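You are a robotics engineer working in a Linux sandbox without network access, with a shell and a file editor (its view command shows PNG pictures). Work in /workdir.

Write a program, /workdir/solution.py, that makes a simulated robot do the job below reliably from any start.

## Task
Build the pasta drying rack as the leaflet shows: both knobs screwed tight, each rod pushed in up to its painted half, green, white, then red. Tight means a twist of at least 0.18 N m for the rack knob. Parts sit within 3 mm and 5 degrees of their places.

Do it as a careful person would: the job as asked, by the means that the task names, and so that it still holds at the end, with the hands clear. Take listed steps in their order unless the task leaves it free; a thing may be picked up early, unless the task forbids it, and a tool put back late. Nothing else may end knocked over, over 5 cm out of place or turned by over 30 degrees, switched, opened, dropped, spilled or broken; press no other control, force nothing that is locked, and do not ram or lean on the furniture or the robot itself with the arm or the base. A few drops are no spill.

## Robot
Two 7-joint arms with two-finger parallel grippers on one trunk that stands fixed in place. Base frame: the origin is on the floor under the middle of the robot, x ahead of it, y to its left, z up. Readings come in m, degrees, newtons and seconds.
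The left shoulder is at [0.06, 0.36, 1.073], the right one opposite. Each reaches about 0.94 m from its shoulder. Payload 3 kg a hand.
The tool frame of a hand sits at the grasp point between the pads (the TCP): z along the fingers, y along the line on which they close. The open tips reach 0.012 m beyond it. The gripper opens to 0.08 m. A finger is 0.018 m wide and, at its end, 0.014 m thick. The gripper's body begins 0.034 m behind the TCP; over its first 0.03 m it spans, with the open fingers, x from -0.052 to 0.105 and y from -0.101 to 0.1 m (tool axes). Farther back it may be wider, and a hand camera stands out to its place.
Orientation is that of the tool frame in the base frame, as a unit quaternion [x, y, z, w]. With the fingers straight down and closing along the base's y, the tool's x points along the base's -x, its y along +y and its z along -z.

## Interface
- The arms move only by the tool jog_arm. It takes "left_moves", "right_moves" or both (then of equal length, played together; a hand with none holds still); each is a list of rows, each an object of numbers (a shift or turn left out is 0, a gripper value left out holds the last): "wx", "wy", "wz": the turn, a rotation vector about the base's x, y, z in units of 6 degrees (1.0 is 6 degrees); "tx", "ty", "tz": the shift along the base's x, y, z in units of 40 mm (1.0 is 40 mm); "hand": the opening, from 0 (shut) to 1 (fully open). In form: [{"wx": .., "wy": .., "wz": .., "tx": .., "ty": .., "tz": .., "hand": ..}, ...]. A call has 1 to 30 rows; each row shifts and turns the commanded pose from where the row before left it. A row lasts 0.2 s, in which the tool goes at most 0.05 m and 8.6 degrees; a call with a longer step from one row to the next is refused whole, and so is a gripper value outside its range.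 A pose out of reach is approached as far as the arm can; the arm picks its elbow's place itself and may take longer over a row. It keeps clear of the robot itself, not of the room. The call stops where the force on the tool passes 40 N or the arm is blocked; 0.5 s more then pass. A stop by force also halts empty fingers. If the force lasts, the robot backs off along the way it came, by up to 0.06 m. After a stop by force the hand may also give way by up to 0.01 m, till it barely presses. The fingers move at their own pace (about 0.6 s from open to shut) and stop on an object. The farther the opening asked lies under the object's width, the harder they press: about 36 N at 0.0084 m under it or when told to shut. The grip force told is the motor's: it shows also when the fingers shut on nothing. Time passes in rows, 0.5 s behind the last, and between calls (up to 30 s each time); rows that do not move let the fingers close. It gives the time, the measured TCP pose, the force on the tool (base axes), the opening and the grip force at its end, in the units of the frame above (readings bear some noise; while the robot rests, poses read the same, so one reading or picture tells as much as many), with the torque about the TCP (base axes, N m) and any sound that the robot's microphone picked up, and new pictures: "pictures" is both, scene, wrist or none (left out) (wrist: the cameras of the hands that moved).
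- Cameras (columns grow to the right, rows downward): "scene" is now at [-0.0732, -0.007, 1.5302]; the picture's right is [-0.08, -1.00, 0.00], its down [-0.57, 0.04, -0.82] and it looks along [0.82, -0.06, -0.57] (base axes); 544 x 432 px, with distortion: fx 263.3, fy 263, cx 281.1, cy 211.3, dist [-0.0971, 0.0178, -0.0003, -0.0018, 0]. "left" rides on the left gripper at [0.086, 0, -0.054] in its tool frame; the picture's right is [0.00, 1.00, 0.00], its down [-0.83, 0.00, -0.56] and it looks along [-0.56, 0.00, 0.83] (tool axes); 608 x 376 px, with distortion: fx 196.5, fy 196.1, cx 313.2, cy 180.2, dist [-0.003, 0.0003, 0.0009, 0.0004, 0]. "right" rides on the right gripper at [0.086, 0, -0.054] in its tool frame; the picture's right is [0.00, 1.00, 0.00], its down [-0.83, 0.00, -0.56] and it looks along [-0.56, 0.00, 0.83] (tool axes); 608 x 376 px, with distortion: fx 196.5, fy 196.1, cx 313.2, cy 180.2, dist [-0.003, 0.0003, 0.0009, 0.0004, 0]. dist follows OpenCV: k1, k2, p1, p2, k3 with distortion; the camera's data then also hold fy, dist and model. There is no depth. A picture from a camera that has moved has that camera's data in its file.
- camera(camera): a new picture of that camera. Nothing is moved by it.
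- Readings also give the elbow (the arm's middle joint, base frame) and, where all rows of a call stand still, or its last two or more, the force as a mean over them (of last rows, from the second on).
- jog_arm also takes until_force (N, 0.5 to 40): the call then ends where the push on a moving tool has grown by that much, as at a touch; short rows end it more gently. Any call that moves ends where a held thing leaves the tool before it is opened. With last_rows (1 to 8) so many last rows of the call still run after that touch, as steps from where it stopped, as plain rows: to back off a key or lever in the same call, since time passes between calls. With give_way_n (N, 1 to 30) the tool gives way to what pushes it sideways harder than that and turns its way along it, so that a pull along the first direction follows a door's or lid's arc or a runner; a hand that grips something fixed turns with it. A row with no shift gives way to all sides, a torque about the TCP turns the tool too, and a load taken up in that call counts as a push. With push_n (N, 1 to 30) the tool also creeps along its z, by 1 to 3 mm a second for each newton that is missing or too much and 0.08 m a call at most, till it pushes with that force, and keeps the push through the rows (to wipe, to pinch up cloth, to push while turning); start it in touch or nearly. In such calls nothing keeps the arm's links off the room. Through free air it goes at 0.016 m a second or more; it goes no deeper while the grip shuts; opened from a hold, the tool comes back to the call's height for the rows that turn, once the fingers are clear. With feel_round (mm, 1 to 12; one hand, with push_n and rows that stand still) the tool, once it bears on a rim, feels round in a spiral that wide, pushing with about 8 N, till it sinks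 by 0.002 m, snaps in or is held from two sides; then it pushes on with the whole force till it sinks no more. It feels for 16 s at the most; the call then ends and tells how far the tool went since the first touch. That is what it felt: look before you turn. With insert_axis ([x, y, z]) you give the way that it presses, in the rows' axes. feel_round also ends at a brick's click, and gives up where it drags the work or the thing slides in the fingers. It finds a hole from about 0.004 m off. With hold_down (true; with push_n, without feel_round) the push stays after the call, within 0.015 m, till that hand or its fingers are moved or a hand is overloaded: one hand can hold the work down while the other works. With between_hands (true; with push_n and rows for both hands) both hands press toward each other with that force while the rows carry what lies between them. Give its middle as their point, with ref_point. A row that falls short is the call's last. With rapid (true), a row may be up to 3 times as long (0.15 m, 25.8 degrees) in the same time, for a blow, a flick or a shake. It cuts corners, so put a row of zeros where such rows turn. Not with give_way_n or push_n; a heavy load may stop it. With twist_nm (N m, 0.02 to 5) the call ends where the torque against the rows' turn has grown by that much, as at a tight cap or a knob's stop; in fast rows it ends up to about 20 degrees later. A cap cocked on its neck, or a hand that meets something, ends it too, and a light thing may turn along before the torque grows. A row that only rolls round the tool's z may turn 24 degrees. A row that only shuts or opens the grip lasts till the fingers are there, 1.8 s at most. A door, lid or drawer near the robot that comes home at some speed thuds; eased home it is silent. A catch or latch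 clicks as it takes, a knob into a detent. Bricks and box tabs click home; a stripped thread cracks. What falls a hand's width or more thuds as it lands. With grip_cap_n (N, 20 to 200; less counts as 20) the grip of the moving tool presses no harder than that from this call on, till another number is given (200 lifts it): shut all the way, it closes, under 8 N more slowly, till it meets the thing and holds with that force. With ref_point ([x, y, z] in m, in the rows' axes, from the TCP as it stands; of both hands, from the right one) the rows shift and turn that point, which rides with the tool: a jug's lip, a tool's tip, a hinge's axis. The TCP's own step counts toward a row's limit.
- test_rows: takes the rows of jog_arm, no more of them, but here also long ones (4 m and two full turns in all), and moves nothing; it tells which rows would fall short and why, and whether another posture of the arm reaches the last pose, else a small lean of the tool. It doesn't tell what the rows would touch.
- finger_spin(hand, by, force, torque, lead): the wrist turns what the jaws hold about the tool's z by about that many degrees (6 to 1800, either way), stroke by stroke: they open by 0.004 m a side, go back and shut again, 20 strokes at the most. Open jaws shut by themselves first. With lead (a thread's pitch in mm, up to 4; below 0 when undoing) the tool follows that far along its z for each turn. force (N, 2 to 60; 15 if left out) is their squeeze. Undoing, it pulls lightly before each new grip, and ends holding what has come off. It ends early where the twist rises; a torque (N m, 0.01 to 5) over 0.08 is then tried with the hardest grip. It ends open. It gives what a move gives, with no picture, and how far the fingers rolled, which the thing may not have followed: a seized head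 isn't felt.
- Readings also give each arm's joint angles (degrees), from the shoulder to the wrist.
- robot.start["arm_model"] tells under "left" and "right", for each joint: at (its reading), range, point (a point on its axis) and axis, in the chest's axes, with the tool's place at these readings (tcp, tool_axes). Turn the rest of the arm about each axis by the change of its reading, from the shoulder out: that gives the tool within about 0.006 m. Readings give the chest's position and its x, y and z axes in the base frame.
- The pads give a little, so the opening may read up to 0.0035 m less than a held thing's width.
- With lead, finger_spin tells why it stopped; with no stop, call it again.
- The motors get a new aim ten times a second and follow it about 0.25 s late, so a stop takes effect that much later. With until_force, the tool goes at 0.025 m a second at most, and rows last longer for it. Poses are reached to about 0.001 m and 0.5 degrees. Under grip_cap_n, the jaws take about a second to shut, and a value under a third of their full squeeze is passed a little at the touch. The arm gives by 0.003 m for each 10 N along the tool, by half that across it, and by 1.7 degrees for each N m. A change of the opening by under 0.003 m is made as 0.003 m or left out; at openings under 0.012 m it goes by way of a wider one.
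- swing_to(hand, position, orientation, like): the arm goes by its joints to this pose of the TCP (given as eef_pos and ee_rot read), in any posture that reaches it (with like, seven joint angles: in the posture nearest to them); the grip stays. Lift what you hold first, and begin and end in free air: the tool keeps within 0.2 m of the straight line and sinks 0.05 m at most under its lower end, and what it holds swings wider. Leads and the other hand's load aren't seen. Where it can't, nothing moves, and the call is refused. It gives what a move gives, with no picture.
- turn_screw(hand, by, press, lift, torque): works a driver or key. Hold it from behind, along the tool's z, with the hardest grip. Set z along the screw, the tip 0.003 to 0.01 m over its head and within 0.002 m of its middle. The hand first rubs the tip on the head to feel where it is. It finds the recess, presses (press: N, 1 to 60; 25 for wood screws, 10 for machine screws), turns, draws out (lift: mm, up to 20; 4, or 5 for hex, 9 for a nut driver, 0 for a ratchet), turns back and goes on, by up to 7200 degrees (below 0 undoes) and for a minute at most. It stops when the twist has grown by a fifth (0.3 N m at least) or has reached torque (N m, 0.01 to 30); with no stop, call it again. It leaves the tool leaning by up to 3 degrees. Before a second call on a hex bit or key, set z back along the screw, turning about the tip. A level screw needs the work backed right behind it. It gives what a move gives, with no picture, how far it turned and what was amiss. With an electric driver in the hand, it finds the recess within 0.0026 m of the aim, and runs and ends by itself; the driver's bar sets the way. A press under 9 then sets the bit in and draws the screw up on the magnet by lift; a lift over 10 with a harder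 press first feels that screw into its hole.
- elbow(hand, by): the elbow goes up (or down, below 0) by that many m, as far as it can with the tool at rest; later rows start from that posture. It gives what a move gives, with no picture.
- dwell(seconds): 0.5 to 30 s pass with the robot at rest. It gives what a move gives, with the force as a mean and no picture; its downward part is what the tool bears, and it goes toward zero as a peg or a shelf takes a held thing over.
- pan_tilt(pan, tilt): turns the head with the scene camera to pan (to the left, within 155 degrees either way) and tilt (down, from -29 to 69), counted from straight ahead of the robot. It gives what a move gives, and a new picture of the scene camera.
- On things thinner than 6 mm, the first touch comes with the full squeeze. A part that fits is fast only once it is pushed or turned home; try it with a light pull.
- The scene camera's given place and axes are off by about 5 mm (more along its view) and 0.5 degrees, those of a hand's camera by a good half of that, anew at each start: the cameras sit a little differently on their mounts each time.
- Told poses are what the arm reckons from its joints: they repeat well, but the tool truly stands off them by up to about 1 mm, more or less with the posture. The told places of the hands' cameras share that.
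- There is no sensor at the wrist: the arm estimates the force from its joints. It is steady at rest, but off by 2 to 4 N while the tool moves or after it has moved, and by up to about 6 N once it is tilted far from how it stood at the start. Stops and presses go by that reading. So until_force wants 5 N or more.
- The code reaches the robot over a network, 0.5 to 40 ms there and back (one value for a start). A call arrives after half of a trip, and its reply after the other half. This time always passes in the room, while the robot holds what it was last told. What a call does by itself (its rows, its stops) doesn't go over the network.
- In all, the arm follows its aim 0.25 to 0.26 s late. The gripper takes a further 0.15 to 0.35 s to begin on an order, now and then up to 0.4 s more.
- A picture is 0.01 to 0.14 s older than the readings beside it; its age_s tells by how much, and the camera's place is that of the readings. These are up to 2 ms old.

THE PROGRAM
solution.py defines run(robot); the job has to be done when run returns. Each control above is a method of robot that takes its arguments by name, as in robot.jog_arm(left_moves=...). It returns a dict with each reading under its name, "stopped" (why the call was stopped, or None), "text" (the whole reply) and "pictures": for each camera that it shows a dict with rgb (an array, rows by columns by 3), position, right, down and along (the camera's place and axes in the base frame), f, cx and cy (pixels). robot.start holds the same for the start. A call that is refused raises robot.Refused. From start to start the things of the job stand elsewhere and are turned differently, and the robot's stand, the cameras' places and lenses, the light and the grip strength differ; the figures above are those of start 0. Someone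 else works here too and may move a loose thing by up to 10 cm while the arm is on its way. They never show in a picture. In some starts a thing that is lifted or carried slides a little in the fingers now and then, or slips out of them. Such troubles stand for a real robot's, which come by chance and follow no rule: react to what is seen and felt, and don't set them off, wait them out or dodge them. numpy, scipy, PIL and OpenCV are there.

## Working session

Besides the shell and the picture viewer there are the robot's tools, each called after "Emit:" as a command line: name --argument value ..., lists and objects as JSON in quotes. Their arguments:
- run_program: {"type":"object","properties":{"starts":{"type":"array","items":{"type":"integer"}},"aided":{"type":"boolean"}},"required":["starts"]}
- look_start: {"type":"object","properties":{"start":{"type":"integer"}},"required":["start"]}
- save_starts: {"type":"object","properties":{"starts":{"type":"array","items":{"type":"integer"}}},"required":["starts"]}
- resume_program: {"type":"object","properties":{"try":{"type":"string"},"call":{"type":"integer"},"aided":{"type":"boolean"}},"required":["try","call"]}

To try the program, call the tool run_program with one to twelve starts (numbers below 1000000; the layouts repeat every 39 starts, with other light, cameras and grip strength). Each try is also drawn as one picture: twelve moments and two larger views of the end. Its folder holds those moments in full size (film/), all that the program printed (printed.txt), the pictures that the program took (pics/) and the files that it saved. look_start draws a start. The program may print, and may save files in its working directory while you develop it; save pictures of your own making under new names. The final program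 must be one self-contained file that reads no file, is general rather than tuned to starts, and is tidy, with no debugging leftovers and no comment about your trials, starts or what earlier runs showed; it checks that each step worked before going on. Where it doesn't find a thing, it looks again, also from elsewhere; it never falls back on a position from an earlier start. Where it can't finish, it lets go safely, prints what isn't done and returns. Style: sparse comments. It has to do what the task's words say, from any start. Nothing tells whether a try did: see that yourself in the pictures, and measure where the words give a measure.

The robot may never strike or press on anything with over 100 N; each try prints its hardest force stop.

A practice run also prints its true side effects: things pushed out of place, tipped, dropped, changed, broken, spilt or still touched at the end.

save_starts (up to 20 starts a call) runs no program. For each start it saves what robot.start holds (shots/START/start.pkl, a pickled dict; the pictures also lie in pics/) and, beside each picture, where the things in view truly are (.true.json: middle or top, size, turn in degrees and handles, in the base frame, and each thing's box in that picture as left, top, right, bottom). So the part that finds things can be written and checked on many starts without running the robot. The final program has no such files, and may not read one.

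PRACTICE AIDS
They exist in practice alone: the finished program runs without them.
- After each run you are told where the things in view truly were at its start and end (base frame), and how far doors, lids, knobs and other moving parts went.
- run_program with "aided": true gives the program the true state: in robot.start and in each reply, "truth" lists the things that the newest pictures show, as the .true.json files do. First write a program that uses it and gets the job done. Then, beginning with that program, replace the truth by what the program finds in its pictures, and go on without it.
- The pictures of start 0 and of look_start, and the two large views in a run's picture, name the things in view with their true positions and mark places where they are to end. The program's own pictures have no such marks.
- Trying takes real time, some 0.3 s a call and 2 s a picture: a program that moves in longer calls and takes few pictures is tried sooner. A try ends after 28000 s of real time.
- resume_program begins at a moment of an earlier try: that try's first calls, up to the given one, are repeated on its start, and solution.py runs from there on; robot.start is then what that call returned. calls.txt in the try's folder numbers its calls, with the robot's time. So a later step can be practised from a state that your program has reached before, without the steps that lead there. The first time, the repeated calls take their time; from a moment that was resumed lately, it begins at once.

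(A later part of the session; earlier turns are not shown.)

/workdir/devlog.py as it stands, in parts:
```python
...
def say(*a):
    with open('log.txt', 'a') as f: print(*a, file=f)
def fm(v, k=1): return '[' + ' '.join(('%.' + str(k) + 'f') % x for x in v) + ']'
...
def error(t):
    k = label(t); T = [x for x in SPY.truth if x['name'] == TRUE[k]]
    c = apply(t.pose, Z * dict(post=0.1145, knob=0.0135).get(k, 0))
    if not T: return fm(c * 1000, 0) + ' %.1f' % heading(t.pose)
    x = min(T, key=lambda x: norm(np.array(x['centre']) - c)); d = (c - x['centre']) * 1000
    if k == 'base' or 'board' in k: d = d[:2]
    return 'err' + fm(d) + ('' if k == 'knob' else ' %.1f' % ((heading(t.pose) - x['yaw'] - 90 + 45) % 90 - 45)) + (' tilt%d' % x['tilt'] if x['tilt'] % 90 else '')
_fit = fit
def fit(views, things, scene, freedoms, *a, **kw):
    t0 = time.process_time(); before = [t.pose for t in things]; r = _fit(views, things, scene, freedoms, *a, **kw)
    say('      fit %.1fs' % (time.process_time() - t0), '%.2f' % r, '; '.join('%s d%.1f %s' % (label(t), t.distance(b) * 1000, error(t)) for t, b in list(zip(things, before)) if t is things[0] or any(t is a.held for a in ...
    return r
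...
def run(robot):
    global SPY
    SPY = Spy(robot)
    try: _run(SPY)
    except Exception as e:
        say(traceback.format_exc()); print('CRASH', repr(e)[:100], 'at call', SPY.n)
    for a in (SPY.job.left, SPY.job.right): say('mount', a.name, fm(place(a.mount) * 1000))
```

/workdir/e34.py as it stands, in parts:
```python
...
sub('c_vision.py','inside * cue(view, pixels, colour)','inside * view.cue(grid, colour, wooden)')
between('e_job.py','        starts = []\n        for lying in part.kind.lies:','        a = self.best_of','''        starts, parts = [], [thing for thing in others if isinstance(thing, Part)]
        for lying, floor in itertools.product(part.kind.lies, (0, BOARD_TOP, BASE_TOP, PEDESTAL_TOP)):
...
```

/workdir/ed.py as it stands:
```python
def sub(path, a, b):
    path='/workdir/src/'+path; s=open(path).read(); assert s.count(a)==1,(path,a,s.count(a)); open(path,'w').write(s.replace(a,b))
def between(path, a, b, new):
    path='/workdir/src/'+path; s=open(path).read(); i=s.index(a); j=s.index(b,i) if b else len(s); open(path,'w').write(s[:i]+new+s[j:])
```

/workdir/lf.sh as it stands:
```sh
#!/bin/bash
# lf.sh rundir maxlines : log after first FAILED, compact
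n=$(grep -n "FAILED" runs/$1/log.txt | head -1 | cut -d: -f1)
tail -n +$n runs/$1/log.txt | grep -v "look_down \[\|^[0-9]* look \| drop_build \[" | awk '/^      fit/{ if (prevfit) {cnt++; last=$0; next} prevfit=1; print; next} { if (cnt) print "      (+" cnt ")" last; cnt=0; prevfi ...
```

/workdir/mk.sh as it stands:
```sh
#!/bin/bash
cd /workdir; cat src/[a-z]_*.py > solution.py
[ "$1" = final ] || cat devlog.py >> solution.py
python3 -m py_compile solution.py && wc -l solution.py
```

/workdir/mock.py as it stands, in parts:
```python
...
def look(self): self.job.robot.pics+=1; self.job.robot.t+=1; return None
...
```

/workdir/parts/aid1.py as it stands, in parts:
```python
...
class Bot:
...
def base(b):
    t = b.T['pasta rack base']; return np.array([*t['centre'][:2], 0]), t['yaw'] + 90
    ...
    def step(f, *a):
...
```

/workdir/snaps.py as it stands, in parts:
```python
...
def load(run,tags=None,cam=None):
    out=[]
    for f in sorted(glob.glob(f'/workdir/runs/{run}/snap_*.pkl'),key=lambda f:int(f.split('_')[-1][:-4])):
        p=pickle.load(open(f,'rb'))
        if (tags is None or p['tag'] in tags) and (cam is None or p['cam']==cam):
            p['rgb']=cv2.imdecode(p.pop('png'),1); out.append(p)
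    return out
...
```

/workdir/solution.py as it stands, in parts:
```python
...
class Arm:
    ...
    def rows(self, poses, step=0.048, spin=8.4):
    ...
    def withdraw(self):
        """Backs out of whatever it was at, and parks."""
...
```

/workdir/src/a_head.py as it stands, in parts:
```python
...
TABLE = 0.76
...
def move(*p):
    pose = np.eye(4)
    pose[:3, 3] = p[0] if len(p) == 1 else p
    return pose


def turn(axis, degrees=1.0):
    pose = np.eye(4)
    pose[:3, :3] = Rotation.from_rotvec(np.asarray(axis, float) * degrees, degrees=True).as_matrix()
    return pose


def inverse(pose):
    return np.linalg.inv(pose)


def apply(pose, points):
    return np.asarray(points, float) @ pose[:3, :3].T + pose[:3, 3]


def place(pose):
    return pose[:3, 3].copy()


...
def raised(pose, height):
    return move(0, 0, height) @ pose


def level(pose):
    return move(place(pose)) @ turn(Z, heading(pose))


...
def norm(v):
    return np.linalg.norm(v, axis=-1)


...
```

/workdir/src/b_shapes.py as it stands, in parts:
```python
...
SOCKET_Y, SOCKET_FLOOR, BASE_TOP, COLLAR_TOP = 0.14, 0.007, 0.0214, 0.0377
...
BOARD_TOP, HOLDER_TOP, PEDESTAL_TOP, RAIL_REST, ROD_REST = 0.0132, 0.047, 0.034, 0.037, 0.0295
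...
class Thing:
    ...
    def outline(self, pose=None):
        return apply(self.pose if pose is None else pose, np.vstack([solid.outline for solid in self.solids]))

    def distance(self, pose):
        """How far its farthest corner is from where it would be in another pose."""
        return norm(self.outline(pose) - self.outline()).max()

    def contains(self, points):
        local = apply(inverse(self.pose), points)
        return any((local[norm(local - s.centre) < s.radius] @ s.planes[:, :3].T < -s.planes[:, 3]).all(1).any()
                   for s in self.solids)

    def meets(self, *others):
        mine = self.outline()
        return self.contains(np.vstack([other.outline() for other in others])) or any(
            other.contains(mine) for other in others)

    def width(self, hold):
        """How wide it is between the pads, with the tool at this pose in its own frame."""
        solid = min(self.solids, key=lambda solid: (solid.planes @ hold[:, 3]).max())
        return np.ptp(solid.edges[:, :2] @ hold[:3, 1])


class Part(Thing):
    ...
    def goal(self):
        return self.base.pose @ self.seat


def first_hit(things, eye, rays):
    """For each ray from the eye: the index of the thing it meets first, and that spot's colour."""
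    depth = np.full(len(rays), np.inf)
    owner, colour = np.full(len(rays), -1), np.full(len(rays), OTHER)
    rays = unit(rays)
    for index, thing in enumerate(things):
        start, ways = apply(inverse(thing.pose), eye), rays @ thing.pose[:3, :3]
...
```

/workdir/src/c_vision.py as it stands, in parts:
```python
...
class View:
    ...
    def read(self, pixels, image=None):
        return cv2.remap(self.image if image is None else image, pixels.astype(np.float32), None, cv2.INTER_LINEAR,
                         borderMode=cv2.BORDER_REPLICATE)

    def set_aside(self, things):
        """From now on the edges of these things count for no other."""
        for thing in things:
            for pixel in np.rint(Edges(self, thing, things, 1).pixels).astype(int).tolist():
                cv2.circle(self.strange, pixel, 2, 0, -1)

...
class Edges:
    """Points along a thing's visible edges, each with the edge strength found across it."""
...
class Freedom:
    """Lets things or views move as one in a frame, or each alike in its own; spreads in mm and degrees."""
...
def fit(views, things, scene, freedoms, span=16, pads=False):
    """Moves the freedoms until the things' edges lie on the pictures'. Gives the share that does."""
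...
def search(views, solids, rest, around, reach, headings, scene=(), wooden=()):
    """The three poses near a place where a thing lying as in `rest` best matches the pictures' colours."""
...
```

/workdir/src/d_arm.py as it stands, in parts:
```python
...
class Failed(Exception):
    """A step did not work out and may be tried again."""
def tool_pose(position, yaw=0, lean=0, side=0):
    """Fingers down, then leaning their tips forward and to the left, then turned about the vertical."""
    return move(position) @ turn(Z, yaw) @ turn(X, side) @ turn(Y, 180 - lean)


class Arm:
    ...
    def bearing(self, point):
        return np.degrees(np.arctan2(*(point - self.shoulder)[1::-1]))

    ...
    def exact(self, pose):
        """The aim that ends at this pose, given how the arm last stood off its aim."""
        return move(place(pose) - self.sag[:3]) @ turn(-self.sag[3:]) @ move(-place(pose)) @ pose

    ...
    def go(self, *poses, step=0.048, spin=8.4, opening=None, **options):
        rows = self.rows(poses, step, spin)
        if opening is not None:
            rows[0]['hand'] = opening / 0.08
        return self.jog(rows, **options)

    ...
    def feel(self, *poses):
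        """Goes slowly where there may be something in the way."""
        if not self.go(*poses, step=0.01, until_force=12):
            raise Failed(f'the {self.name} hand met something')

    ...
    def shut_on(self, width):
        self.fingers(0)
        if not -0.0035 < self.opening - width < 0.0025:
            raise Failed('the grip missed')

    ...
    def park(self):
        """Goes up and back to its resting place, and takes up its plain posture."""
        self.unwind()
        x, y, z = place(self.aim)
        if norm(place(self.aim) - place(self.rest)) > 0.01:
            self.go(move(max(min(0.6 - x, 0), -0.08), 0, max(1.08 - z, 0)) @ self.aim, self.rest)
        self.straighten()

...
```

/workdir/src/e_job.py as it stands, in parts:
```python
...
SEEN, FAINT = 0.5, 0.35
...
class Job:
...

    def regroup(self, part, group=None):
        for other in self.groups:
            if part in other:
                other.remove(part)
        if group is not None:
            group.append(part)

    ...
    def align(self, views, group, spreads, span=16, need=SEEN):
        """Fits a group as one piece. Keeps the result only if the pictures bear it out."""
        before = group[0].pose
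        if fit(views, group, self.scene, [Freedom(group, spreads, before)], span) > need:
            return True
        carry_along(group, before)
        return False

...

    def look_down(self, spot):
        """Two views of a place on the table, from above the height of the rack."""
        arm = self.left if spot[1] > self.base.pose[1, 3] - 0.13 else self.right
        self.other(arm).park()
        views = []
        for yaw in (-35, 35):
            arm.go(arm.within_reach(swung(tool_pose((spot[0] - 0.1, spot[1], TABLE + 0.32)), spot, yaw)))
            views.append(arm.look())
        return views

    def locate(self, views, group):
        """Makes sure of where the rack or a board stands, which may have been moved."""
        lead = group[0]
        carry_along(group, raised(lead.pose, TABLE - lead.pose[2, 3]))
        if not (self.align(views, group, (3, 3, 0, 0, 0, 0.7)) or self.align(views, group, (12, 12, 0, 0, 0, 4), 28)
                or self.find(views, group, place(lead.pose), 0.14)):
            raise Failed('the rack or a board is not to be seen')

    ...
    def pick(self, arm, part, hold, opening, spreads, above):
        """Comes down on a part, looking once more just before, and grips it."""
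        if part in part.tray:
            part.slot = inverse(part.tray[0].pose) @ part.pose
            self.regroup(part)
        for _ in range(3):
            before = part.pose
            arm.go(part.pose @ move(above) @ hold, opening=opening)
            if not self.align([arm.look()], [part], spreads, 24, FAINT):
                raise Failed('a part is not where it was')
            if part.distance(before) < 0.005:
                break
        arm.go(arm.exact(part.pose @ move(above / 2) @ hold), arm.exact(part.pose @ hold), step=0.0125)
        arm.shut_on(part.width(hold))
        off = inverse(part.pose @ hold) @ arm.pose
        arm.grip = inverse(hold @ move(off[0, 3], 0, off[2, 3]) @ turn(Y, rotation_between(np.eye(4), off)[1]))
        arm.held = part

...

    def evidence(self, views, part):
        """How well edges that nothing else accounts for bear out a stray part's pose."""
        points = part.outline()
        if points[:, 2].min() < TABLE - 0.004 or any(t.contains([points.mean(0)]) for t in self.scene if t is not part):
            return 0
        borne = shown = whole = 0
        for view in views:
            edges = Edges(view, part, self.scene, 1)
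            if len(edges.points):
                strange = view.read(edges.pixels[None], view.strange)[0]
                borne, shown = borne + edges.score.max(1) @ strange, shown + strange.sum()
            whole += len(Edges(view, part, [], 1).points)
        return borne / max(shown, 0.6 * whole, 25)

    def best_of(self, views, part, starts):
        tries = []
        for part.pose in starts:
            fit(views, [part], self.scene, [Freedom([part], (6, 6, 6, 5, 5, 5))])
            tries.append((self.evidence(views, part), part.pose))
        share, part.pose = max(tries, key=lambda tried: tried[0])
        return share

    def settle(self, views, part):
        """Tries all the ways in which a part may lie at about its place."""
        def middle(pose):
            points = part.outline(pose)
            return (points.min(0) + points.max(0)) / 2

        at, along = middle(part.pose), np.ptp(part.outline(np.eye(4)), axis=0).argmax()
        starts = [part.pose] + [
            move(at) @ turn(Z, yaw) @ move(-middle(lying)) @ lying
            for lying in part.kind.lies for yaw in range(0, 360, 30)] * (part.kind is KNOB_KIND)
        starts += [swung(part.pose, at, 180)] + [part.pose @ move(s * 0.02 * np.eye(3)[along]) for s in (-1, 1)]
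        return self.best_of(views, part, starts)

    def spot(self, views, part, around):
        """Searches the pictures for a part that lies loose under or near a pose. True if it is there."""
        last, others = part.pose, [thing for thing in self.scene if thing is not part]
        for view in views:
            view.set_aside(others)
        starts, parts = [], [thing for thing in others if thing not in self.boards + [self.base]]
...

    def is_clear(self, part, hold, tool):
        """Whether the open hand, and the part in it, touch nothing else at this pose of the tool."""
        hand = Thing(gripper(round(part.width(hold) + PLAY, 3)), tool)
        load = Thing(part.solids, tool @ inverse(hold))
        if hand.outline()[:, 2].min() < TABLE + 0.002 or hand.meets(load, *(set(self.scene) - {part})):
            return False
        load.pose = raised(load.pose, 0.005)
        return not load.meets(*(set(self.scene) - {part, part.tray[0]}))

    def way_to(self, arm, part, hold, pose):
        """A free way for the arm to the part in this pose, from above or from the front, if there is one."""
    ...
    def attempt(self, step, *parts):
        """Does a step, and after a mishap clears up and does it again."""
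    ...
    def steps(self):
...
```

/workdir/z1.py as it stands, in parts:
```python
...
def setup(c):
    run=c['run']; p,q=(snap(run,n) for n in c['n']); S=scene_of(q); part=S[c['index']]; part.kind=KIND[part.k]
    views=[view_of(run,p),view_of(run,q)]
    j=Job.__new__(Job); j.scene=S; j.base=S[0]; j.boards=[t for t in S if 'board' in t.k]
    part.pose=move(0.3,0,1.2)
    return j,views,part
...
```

```bash
cd /workdir; export OMP_NUM_THREADS=1; cat > e35.py <<'EOF'
from ed import *
between('e_job.py','    def evidence(self','    def is_clear(self','''    def evidence(self, views, part):
        """How well edges that nothing else accounts for bear out a stray part's pose."""
        points = part.outline()
        if points[:, 2].min() < TABLE - 0.004 or any(t.contains([points.mean(0)]) for t in self.besides(part)):
            return 0
        borne = shown = whole = 0
        for view in views:
            edges = Edges(view, part, self.scene, 1)
            if len(edges.points):
                strange = view.read(edges.pixels[None], view.strange)[0]
                borne, shown = borne + edges.score.max(1) @ strange, shown + strange.sum()
            whole += len(Edges(view, part, [], 1).points)
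        return borne / max(shown, 0.6 * whole, 25)

    def best_of(self, views, part, starts):
        tries = []
        for part.pose in starts:
            fit(views, [part], self.scene, [Freedom([part], (6, 6, 6, 5, 5, 5))])
            tries.append((self.evidence(views, part), part.pose))
        share, part.pose = max(tries, key=lambda tried: tried[0])
        return share

    def spot(self, views, part, around, reach):
        """Searches the pictures for a part that lies loose at, under or near a pose. Gives the evidence."""
        for view in views:
            view.set_aside(self.besides(part))
        starts, parts = [around], self.besides(part, self.base, *self.boards)
        for lying, floor in itertools.product(part.kind.lies, (0, BOARD_TOP, BASE_TOP, PEDESTAL_TOP)):
            rest = raised(lying, TABLE + floor)
            starts += search(views, part.solids, rest, place(around), reach, range(0, 360, 5), parts, [self.base])
            starts.append(raised(level(around), -around[2, 3]) @ rest)
        self.best_of(views, part, starts)
        return self.best_of(views, part, [part.pose] + part.look_alikes())

    def look_close(self, part):
        """Views of a stray part from two sides, as near as the things around it allow."""
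        centre, size = part.outline().mean(0), np.ptp(part.outline(), axis=0).max()
        arm, views = self.take_turn(centre), []
        for side in (-1, 1):
            for yaw, lean in ((50, 0), (35, 25), (20, 0), (20, 45)):
                tool = tool_pose(centre, arm.bearing(centre) + side * yaw, lean) @ move(-(0.045 + size / 2) * Z)
                if way := self.way_to(arm, part, inverse(part.pose) @ tool, part.pose):
                    turning, descent = way
                    arm.go(*turning, descent[0])
                    arm.feel(*descent[1:])
                    views.append(arm.look())
                    arm.go(*descent[::-1], turning[-1], step=0.03)
                    break
        return views

    def seek(self, part):
        """Looks for a stray part in its slot, in its seat, where it was last, and to either side."""
        last = part.pose
        spots = [(part.home, part.tray), (part.goal, self.rack), (last, None)]
        spots.sort(key=lambda spot: norm(place(spot[0] - last)[:2]) if spot[1] else 0.15)
        for pose, group in spots + [(self.base.pose @ move(-0.06, y, 0), None) for y in (0.32, -0.32)]:
            part.pose = raised(last, 1)
            views = self.look_down(place(pose))
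            for other in self.groups:
                self.align(views, other, (3, 3, 0, 0, 0, 0.7), need=0.8)
            if group:
                self.locate(views, group)
                part.pose = pose = part.goal if group is self.rack else part.home
                if self.align(views, [part], (4, 4, 3, 1, 1, 1), 12, 0.7) and part.distance(pose) < 0.009:
                    return self.regroup(part, group)
            if (self.spot(views, part, pose, 0.2) > 0.4
                    and self.spot(views + self.look_close(part), part, part.pose, 0.12) > SEEN):
                return
        part.pose = raised(last, 1)
        raise Failed('a part is lost')

''')
sub('e_job.py','''    def regroup(self''','''    def besides(self, *things):
        return [thing for thing in self.scene if thing not in things]

    def regroup(self''')
sub('e_job.py','''    def look_down(self, spot):
        """Two views of a place on the table, from above the height of the rack."""
        arm = self.left if spot[1] > self.base.pose[1, 3] - 0.13 else self.right
        self.other(arm).park()
        views = []
''','''    def take_turn(self, spot):
        """Gives the arm on the side of this place, with the other one out of its way."""
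        arm = self.left if spot[1] > self.base.pose[1, 3] - 0.13 else self.right
        self.other(arm).park()
        return arm

    def look_down(self, spot):
        """Two views of a place on the table, from above the height of the rack."""
        arm, views = self.take_turn(spot), []
''')
sub('e_job.py','hand.meets(load, *(set(self.scene) - {part}))','hand.meets(load, *self.besides(part))')
sub('e_job.py','load.meets(*(set(self.scene) - {part, part.tray[0]}))','load.meets(*self.besides(part, part.tray[0]))')
between('e_job.py','''        if part in part.tray:
            part.slot''','        arm.shut_on(part.width(hold))','''        stray = part not in part.tray
        if not stray:
            part.slot = inverse(part.tray[0].pose) @ part.pose
            self.regroup(part)
        for _ in range(3):
            before = part.pose
            arm.go(part.pose @ move(above) @ hold, opening=opening)
            views = [arm.look()]
            share = fit(views, [part], self.scene, [Freedom([part], spreads, before)], 24)
            if max(share, stray and self.evidence(views, part)) < FAINT:
                part.pose = before
                raise Failed('a part is not where it was')
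            if part.distance(before) < 0.005:
                break
        arm.feel(arm.exact(part.pose @ move(above / 2) @ hold), arm.exact(part.pose @ hold))
''')
sub('b_shapes.py','''        return self.base.pose @ self.seat
''','''        return self.base.pose @ self.seat

    def look_alikes(self):
        """Its other ways of lying at the same place."""
        centre, points = self.solids[0].centre, self.outline()[:, :2]
        ahead = np.degrees(np.arctan2(*np.linalg.eigh(np.cov(points.T))[1][::-1, 1]))
        return [move(apply(self.pose, centre)) @ turn(Z, ahead + yaw) @ move(-apply(lying, centre)) @ lying
                for lying in self.kind.lies for yaw in range(0, 360, 30)]
''')
EOF
python3 e35.py; sed -i 's/found=j.spot(views,part,move(c\[.spot.\]\[0\],c\[.spot.\]\[1\],1.0))/sh=j.spot(views,part,move(c["spot"][0],c["spot"][1],1.0),0.2); j.why="0 %.2f"%sh; found=True/; s/part.kind=KIND\[part.k\]/part.kind=KIND[part.k]; part.__class__=Part/' z1.py; python3 z1.py 024:0:49 020:0:95 024:6 023:8:127 024:8:119; cat mock.py | head -70; cat m2.py | head -30
```

```text
Counter({'ok': 5, 'FALSE': 1})
from dev import *
import collections
def box(lo,hi,d=0.012):
    g=np.stack(np.meshgrid(*[np.linspace(a,b,max(2,int((b-a)/d)+1)) for a,b in zip(lo,hi)],indexing='ij'),-1).reshape(-1,3)
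    return g[((g==lo)|(g==hi)).any(1)]
BODY=np.vstack([box((-.052,-.101,-.11),(.036,.101,-.034)),box((.036,-.03,-.085),(.105,.03,-.034)),box((-.05,-.05,-.26),(.05,.05,-.11),.02)])
def fingers(o): return np.vstack([box((-.009,min(s*o/2,s*(o/2+.014)),-.007),(.009,max(s*o/2,s*(o/2+.014)),.012),.006) for s in(-1,1)]+[box((-.009,min(s*(o/2+.008),s*(o/2+.03)),-.034),(.009,max(s*(o/2+.008),s*(o/2+.03)),-.022),.008) for s in(-1,1)])
def dist(t,P):
    L=apply(inverse(t.pose),P); d=9
    for s in t.solids:
        if norm(L-s.centre).min()>s.radius+0.03: continue
        d=min(d,(L@s.planes[:,:3].T+s.planes[:,3]).max(1).min())
    return d
def label(t):
    for k,v in dict(base=BASE,post=POST,rail=RAIL,knob=KNOB,g=ROD[GREEN],w=ROD[WHITE],r=ROD[RED],pb=POST_BOARD,rb=RAIL_BOARD,db=ROD_BOARD).items():
        if t.solids is v: return k
class Mock:
    class Refused(Exception): pass
    def __init__(s,i):
        s.start=pickle.load(open(f'shots/{i}/start.pkl','rb')); s.st={k:v for k,v in s.start.items() if k!='pictures'}; s.t=0; s.pics=0; s.n=0
        s.P={h:tool(s.st,h) for h in('left','right')}; s.W={}
        s.T={}
        for c in ('scene','left','right'):
            for k,v in true_things(json.load(open(f'shots/{i}/pics/000_{c}.true.json'))['things']).items():
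                if len(v)>len(s.T.get(k,[])): s.T[k]=v
    def where(s):
        f=sys._getframe(2);o=[]
        while f:
            if isinstance(f.f_locals.get('self'),Job) and f.f_code.co_name not in('attempt','build'): o.append('%s:%d'%(f.f_code.co_name,f.f_lineno))
            f=f.f_back
        return '<'.join(o[:2]) if o else 'end'
    def warn(s,k,v): s.W[k]=min(s.W.get(k,9),v)
    def jog_arm(s,**kw):
        h='left' if 'left_moves' in kw else 'right'; arm=getattr(s.job,h); rows=kw[h+'_moves']; assert 1<=len(rows)<=30; stop=None; w=s.where(); s.n+=1; s.t+=.5
        if 'until_force' in kw:
            tot=sum(np.array([r['tx'],r['ty'],r['tz']]) for r in rows)*0.04; tot-=unit(tot)*0.005
            rows=[dict(zip(('tx','ty','tz'),tot/0.04/len(rows)))]*len(rows); stop='asked'
        for r in rows:
            d=np.array([r.get(k,0) for k in('tx','ty','tz')])*.04; a=np.array([r.get(k,0) for k in('wx','wy','wz')])*6; m=3 if kw.get('rapid') else 1
            assert norm(d)<=.05*m and norm(a)<=8.6*m,(w,r)
            s.t+=1.2 if len(r)==1 else .2
            P=s.P[h]; s.P[h]=P=move(place(P)+d)@turn(a)@move(-place(P))@P
            if 'hand' in r:
                o=r['hand']*.08
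                if o==0:
                    t=min([t for t in s.job.scene if t not in s.job.boards],key=lambda t:dist(t,place(P)[None])); o=dict(base=.039,post=.0073,rail=.026,knob=.031).get(label(t),.014)
                s.st[h+'_opening']=o
            sp=arm.spare(P)
            if sp<0.004: s.warn((w,'reach'),sp)
            if s.job.rods[0].solids is ROD[OTHER]: continue
            B=apply(P,BODY); F=apply(P,fingers(s.st[h+'_opening']))
            if B[:,2].min()<TABLE+.012: s.warn((w,'table'),B[:,2].min()-TABLE)
            o='left' if h=='right' else 'right'
            dd=norm(B[::7,None]-apply(s.P[o],BODY[::7])).min()
            if dd<0.05: s.warn((w,'other hand'),dd)
            H=None
            if arm.held: H=apply(P@arm.grip,np.vstack([np.linspace(q.edges[:,0],q.edges[:,1],8).reshape(-1,3) for q in arm.held.solids]))
            for t in s.job.scene:
                if t is arm.held: continue
                x=dist(t,B)
                if x<0.008: s.warn((w,'body',label(t)),x)
                x=dist(t,F)
                if x<0.002 and dist(t,place(P)[None])>0.003: s.warn((w,'finger',label(t)),x)
                if H is not None:
                    x=dist(t,H)
                    if x<0.006: s.warn((w,'held '+label(arm.held),label(t)),x)
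        s.st=dict(s.st); s.st[h+'_eef_pos']=place(s.P[h]); s.st[h+'_ee_rot']=Rotation.from_matrix(s.P[h][:3,:3]).as_quat(); s.st['stopped']=stop; s.st['text']=stop or ''
        return s.st
def look(self): self.job.robot.pics+=1; self.job.robot.t+=1; return None
def mfit(views,things,scene,freedoms,*a,**k):
from mock import *
Mock.test_rows=lambda s,**k:{'text':'every row is in reach'}
rng=np.random.default_rng(int(sys.argv[3]) if len(sys.argv)>3 else 0)
what=sys.argv[1]; res=collections.Counter()
for trial in range(int(sys.argv[2])):
    i=int(rng.integers(39)); m=Mock(i); j=Job(m); m.job=j
    for k in ('left','right'): m.st[k+'_joint angles']=[0]*7
    j.survey(); j.draw_base_near()
    order=j.posts+[j.rail]+j.knobs+j.rods
    part=rng.choice(dict(post=j.posts,rail=[j.rail],knob=j.knobs,rod=j.rods)[what])
    for p in order[:order.index(part)]: p.pose=p.goal; j.regroup(p,j.rack)
    j.regroup(part)
    while True:
        f=rng.random(); c=place(part.home)*(1-f)+place(part.goal)*f+rng.normal(size=3)*.05; c[0]-=0.05*rng.random()
        li=int(rng.integers(2)) if what in('rail',) else (0 if what!='knob' else int(rng.random()<.75)); ok=False
        yaw=rng.uniform(0,360) if what in('post','knob') else rng.normal()*30
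        for fl in (0,BOARD_TOP,BASE_TOP,0.03,0.04,0.052):
            part.pose=move(c[0],c[1],TABLE+fl+.001)@turn(Z,yaw)@part.kind.lies[li]
            if not any(part.meets(o) for o in j.scene if o is not part): ok=True; break
        if ok and (fl<0.025 or what!='knob'): break
    out=f'{i} lie{li} at{(c[:2]-place(j.base.pose)[:2]).round(2)} fl{fl} yaw{yaw:.0f}:'; r='loop'
    for _ in range(3):
        t0=time.time()
        try: arm,pose,hold,way,target=j.plan_retrieval(part)
        except Failed: out+=' NO %.0fs'%(time.time()-t0); r='no'; break
        end=part.goal if target is None else target
        dest='seat' if target is None else 'home' if np.allclose(target,part.home) else 'spot'
        tl=lambda T:'%.0f%s'%(np.degrees(np.arccos(np.clip(-T[2,2],-1,1))),'u' if T[2,0]>.05 else 'd' if T[2,0]<-.05 else '')
        out+=f' {arm.name[0]} {tl(pose@hold)}->{dest} {tl(end@hold)} {time.time()-t0:.0f}s;'
        if dest!='spot': r='ok%d'%_; break
```

```bash
cd /workdir; export OMP_NUM_THREADS=1; cat > e36.py <<'EOF'
from ed import *
sub('e_job.py','''        last = part.pose
        spots = [''','''        last = raised(part.pose, 2 - part.pose[2, 3])
        spots = [''')
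sub('e_job.py','''            part.pose = raised(last, 1)
            views''','''            part.pose = last
            views''')
sub('e_job.py','''        part.pose = raised(last, 1)
        raise''','''        part.pose = last
        raise''')
EOF
python3 e36.py; cat > mkdrop2.py <<'EOF'
# dev only: opens the fingers at the n-th row of a part's carry, to practise the recovery
import pickle,sys,subprocess
plan=eval(open(sys.argv[1]).read())
key={}
for i,v in plan.items():
    d=pickle.load(open(f'shots/{i}/start.pkl','rb')); key[tuple(d['left_eef_pos'])]=v
subprocess.run(['./mk.sh'])
open('solution.py','a').write('''
PLAN=%r
def drop_build(self):
    what,index,N=PLAN[tuple(self.robot.start['left_eef_pos'])]
    assert self.attempt(self.survey)
    part=dict(post=self.posts,knob=self.knobs,rail=[self.rail],rod=self.rods)[what][index]
    class Done(Exception): pass
    jog=Arm.jog; count=[0]
    def dropping(arm,rows,**o):
        if arm.held is part and count[0]>=0:
            if count[0]+len(rows)>=N:
                k=N-count[0]; count[0]=-1; jog(arm,rows[:k],**o); arm.aim=arm.pose; say('DROP at',fm(place(part.pose)*1000,0))
                arm.held=None; jog(arm,[{'hand':min(arm.opening+0.012,0.08)/0.08}]+[{}]*3); jog(arm,[{'hand':0}]); raise Failed('let go on purpose')
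            count[0]+=len(rows)
        return jog(arm,rows,**o)
    Arm.jog=dropping
    gap=Job.knob_gap
    def kg(job,arm,k):
        gap(job,arm,k); raise Done
    Job.knob_gap=kg
    _plan=Job.plan_retrieval
    def plan(job,p):
        say('PLANNING',error(p),'z',fm(p.pose[:3,2],2))
        t0=time.process_time(); r=_plan(job,p); arm,pose,hold,way,target=r
        say('PLAN %%.0fs'%%(time.process_time()-t0),arm.name,'hold',fm(place(hold)*1000,0),fm(hold[:3,2],2),'tool z',fm((pose@hold)[:3,2],2),'x',fm((pose@hold)[:3,0],2),'to',None if target is None else fm(place(target)*1000,0)); return r
    Job.plan_retrieval=plan
    try:
        for name,*step in list(self.steps())[1:]:
            if ('rod' in name or 'knob' in name) and step[-1] is not part: continue
            ok=self.attempt(*step)
            if step[-1] is part or not ok: print(what,'DONE' if ok else 'GAVE UP',name); break
    except Done: print(what,'recovered')
    for a in self.arms: a.withdraw()
Job.build=drop_build
'''%key)
EOF
python3 - <<'EOF'
s=open('/workdir/devlog.py').read()
s=s.replace("def fit(views, things, scene, freedoms, *a, **kw):\n    t0","def fit(views, things, scene, freedoms, *a, **kw):\n    if sys._getframe(1).f_code.co_name == 'best_of': return _fit(views, things, scene, freedoms, *a, **kw)\n    t0")
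s+='''_spot = Job.spot
def _say_spot(self, views, part, *a):
    t0 = time.process_time(); r = _spot(self, views, part, *a); say('SPOT %.0fs' % (time.process_time() - t0), len(views), '%.2f' % r, error(part), 'z', fm(part.pose[:3, 2], 2)); return r
Job.spot = _say_spot
'''
open('/workdir/devlog.py','w').write(s)
EOF
echo "{0:('post',0,11),1:('post',1,14),2:('post',0,16),7:('post',1,9),4:('rail',0,8),5:('rail',0,13),6:('knob',0,12),8:('knob',1,14),10:('knob',0,17),3:('rod',0,10),11:('rod',3,14),9:('rod',6,17)}" > plan5.txt; python3 mkdrop2.py plan5.txt
```

```text
1520 solution.py
```

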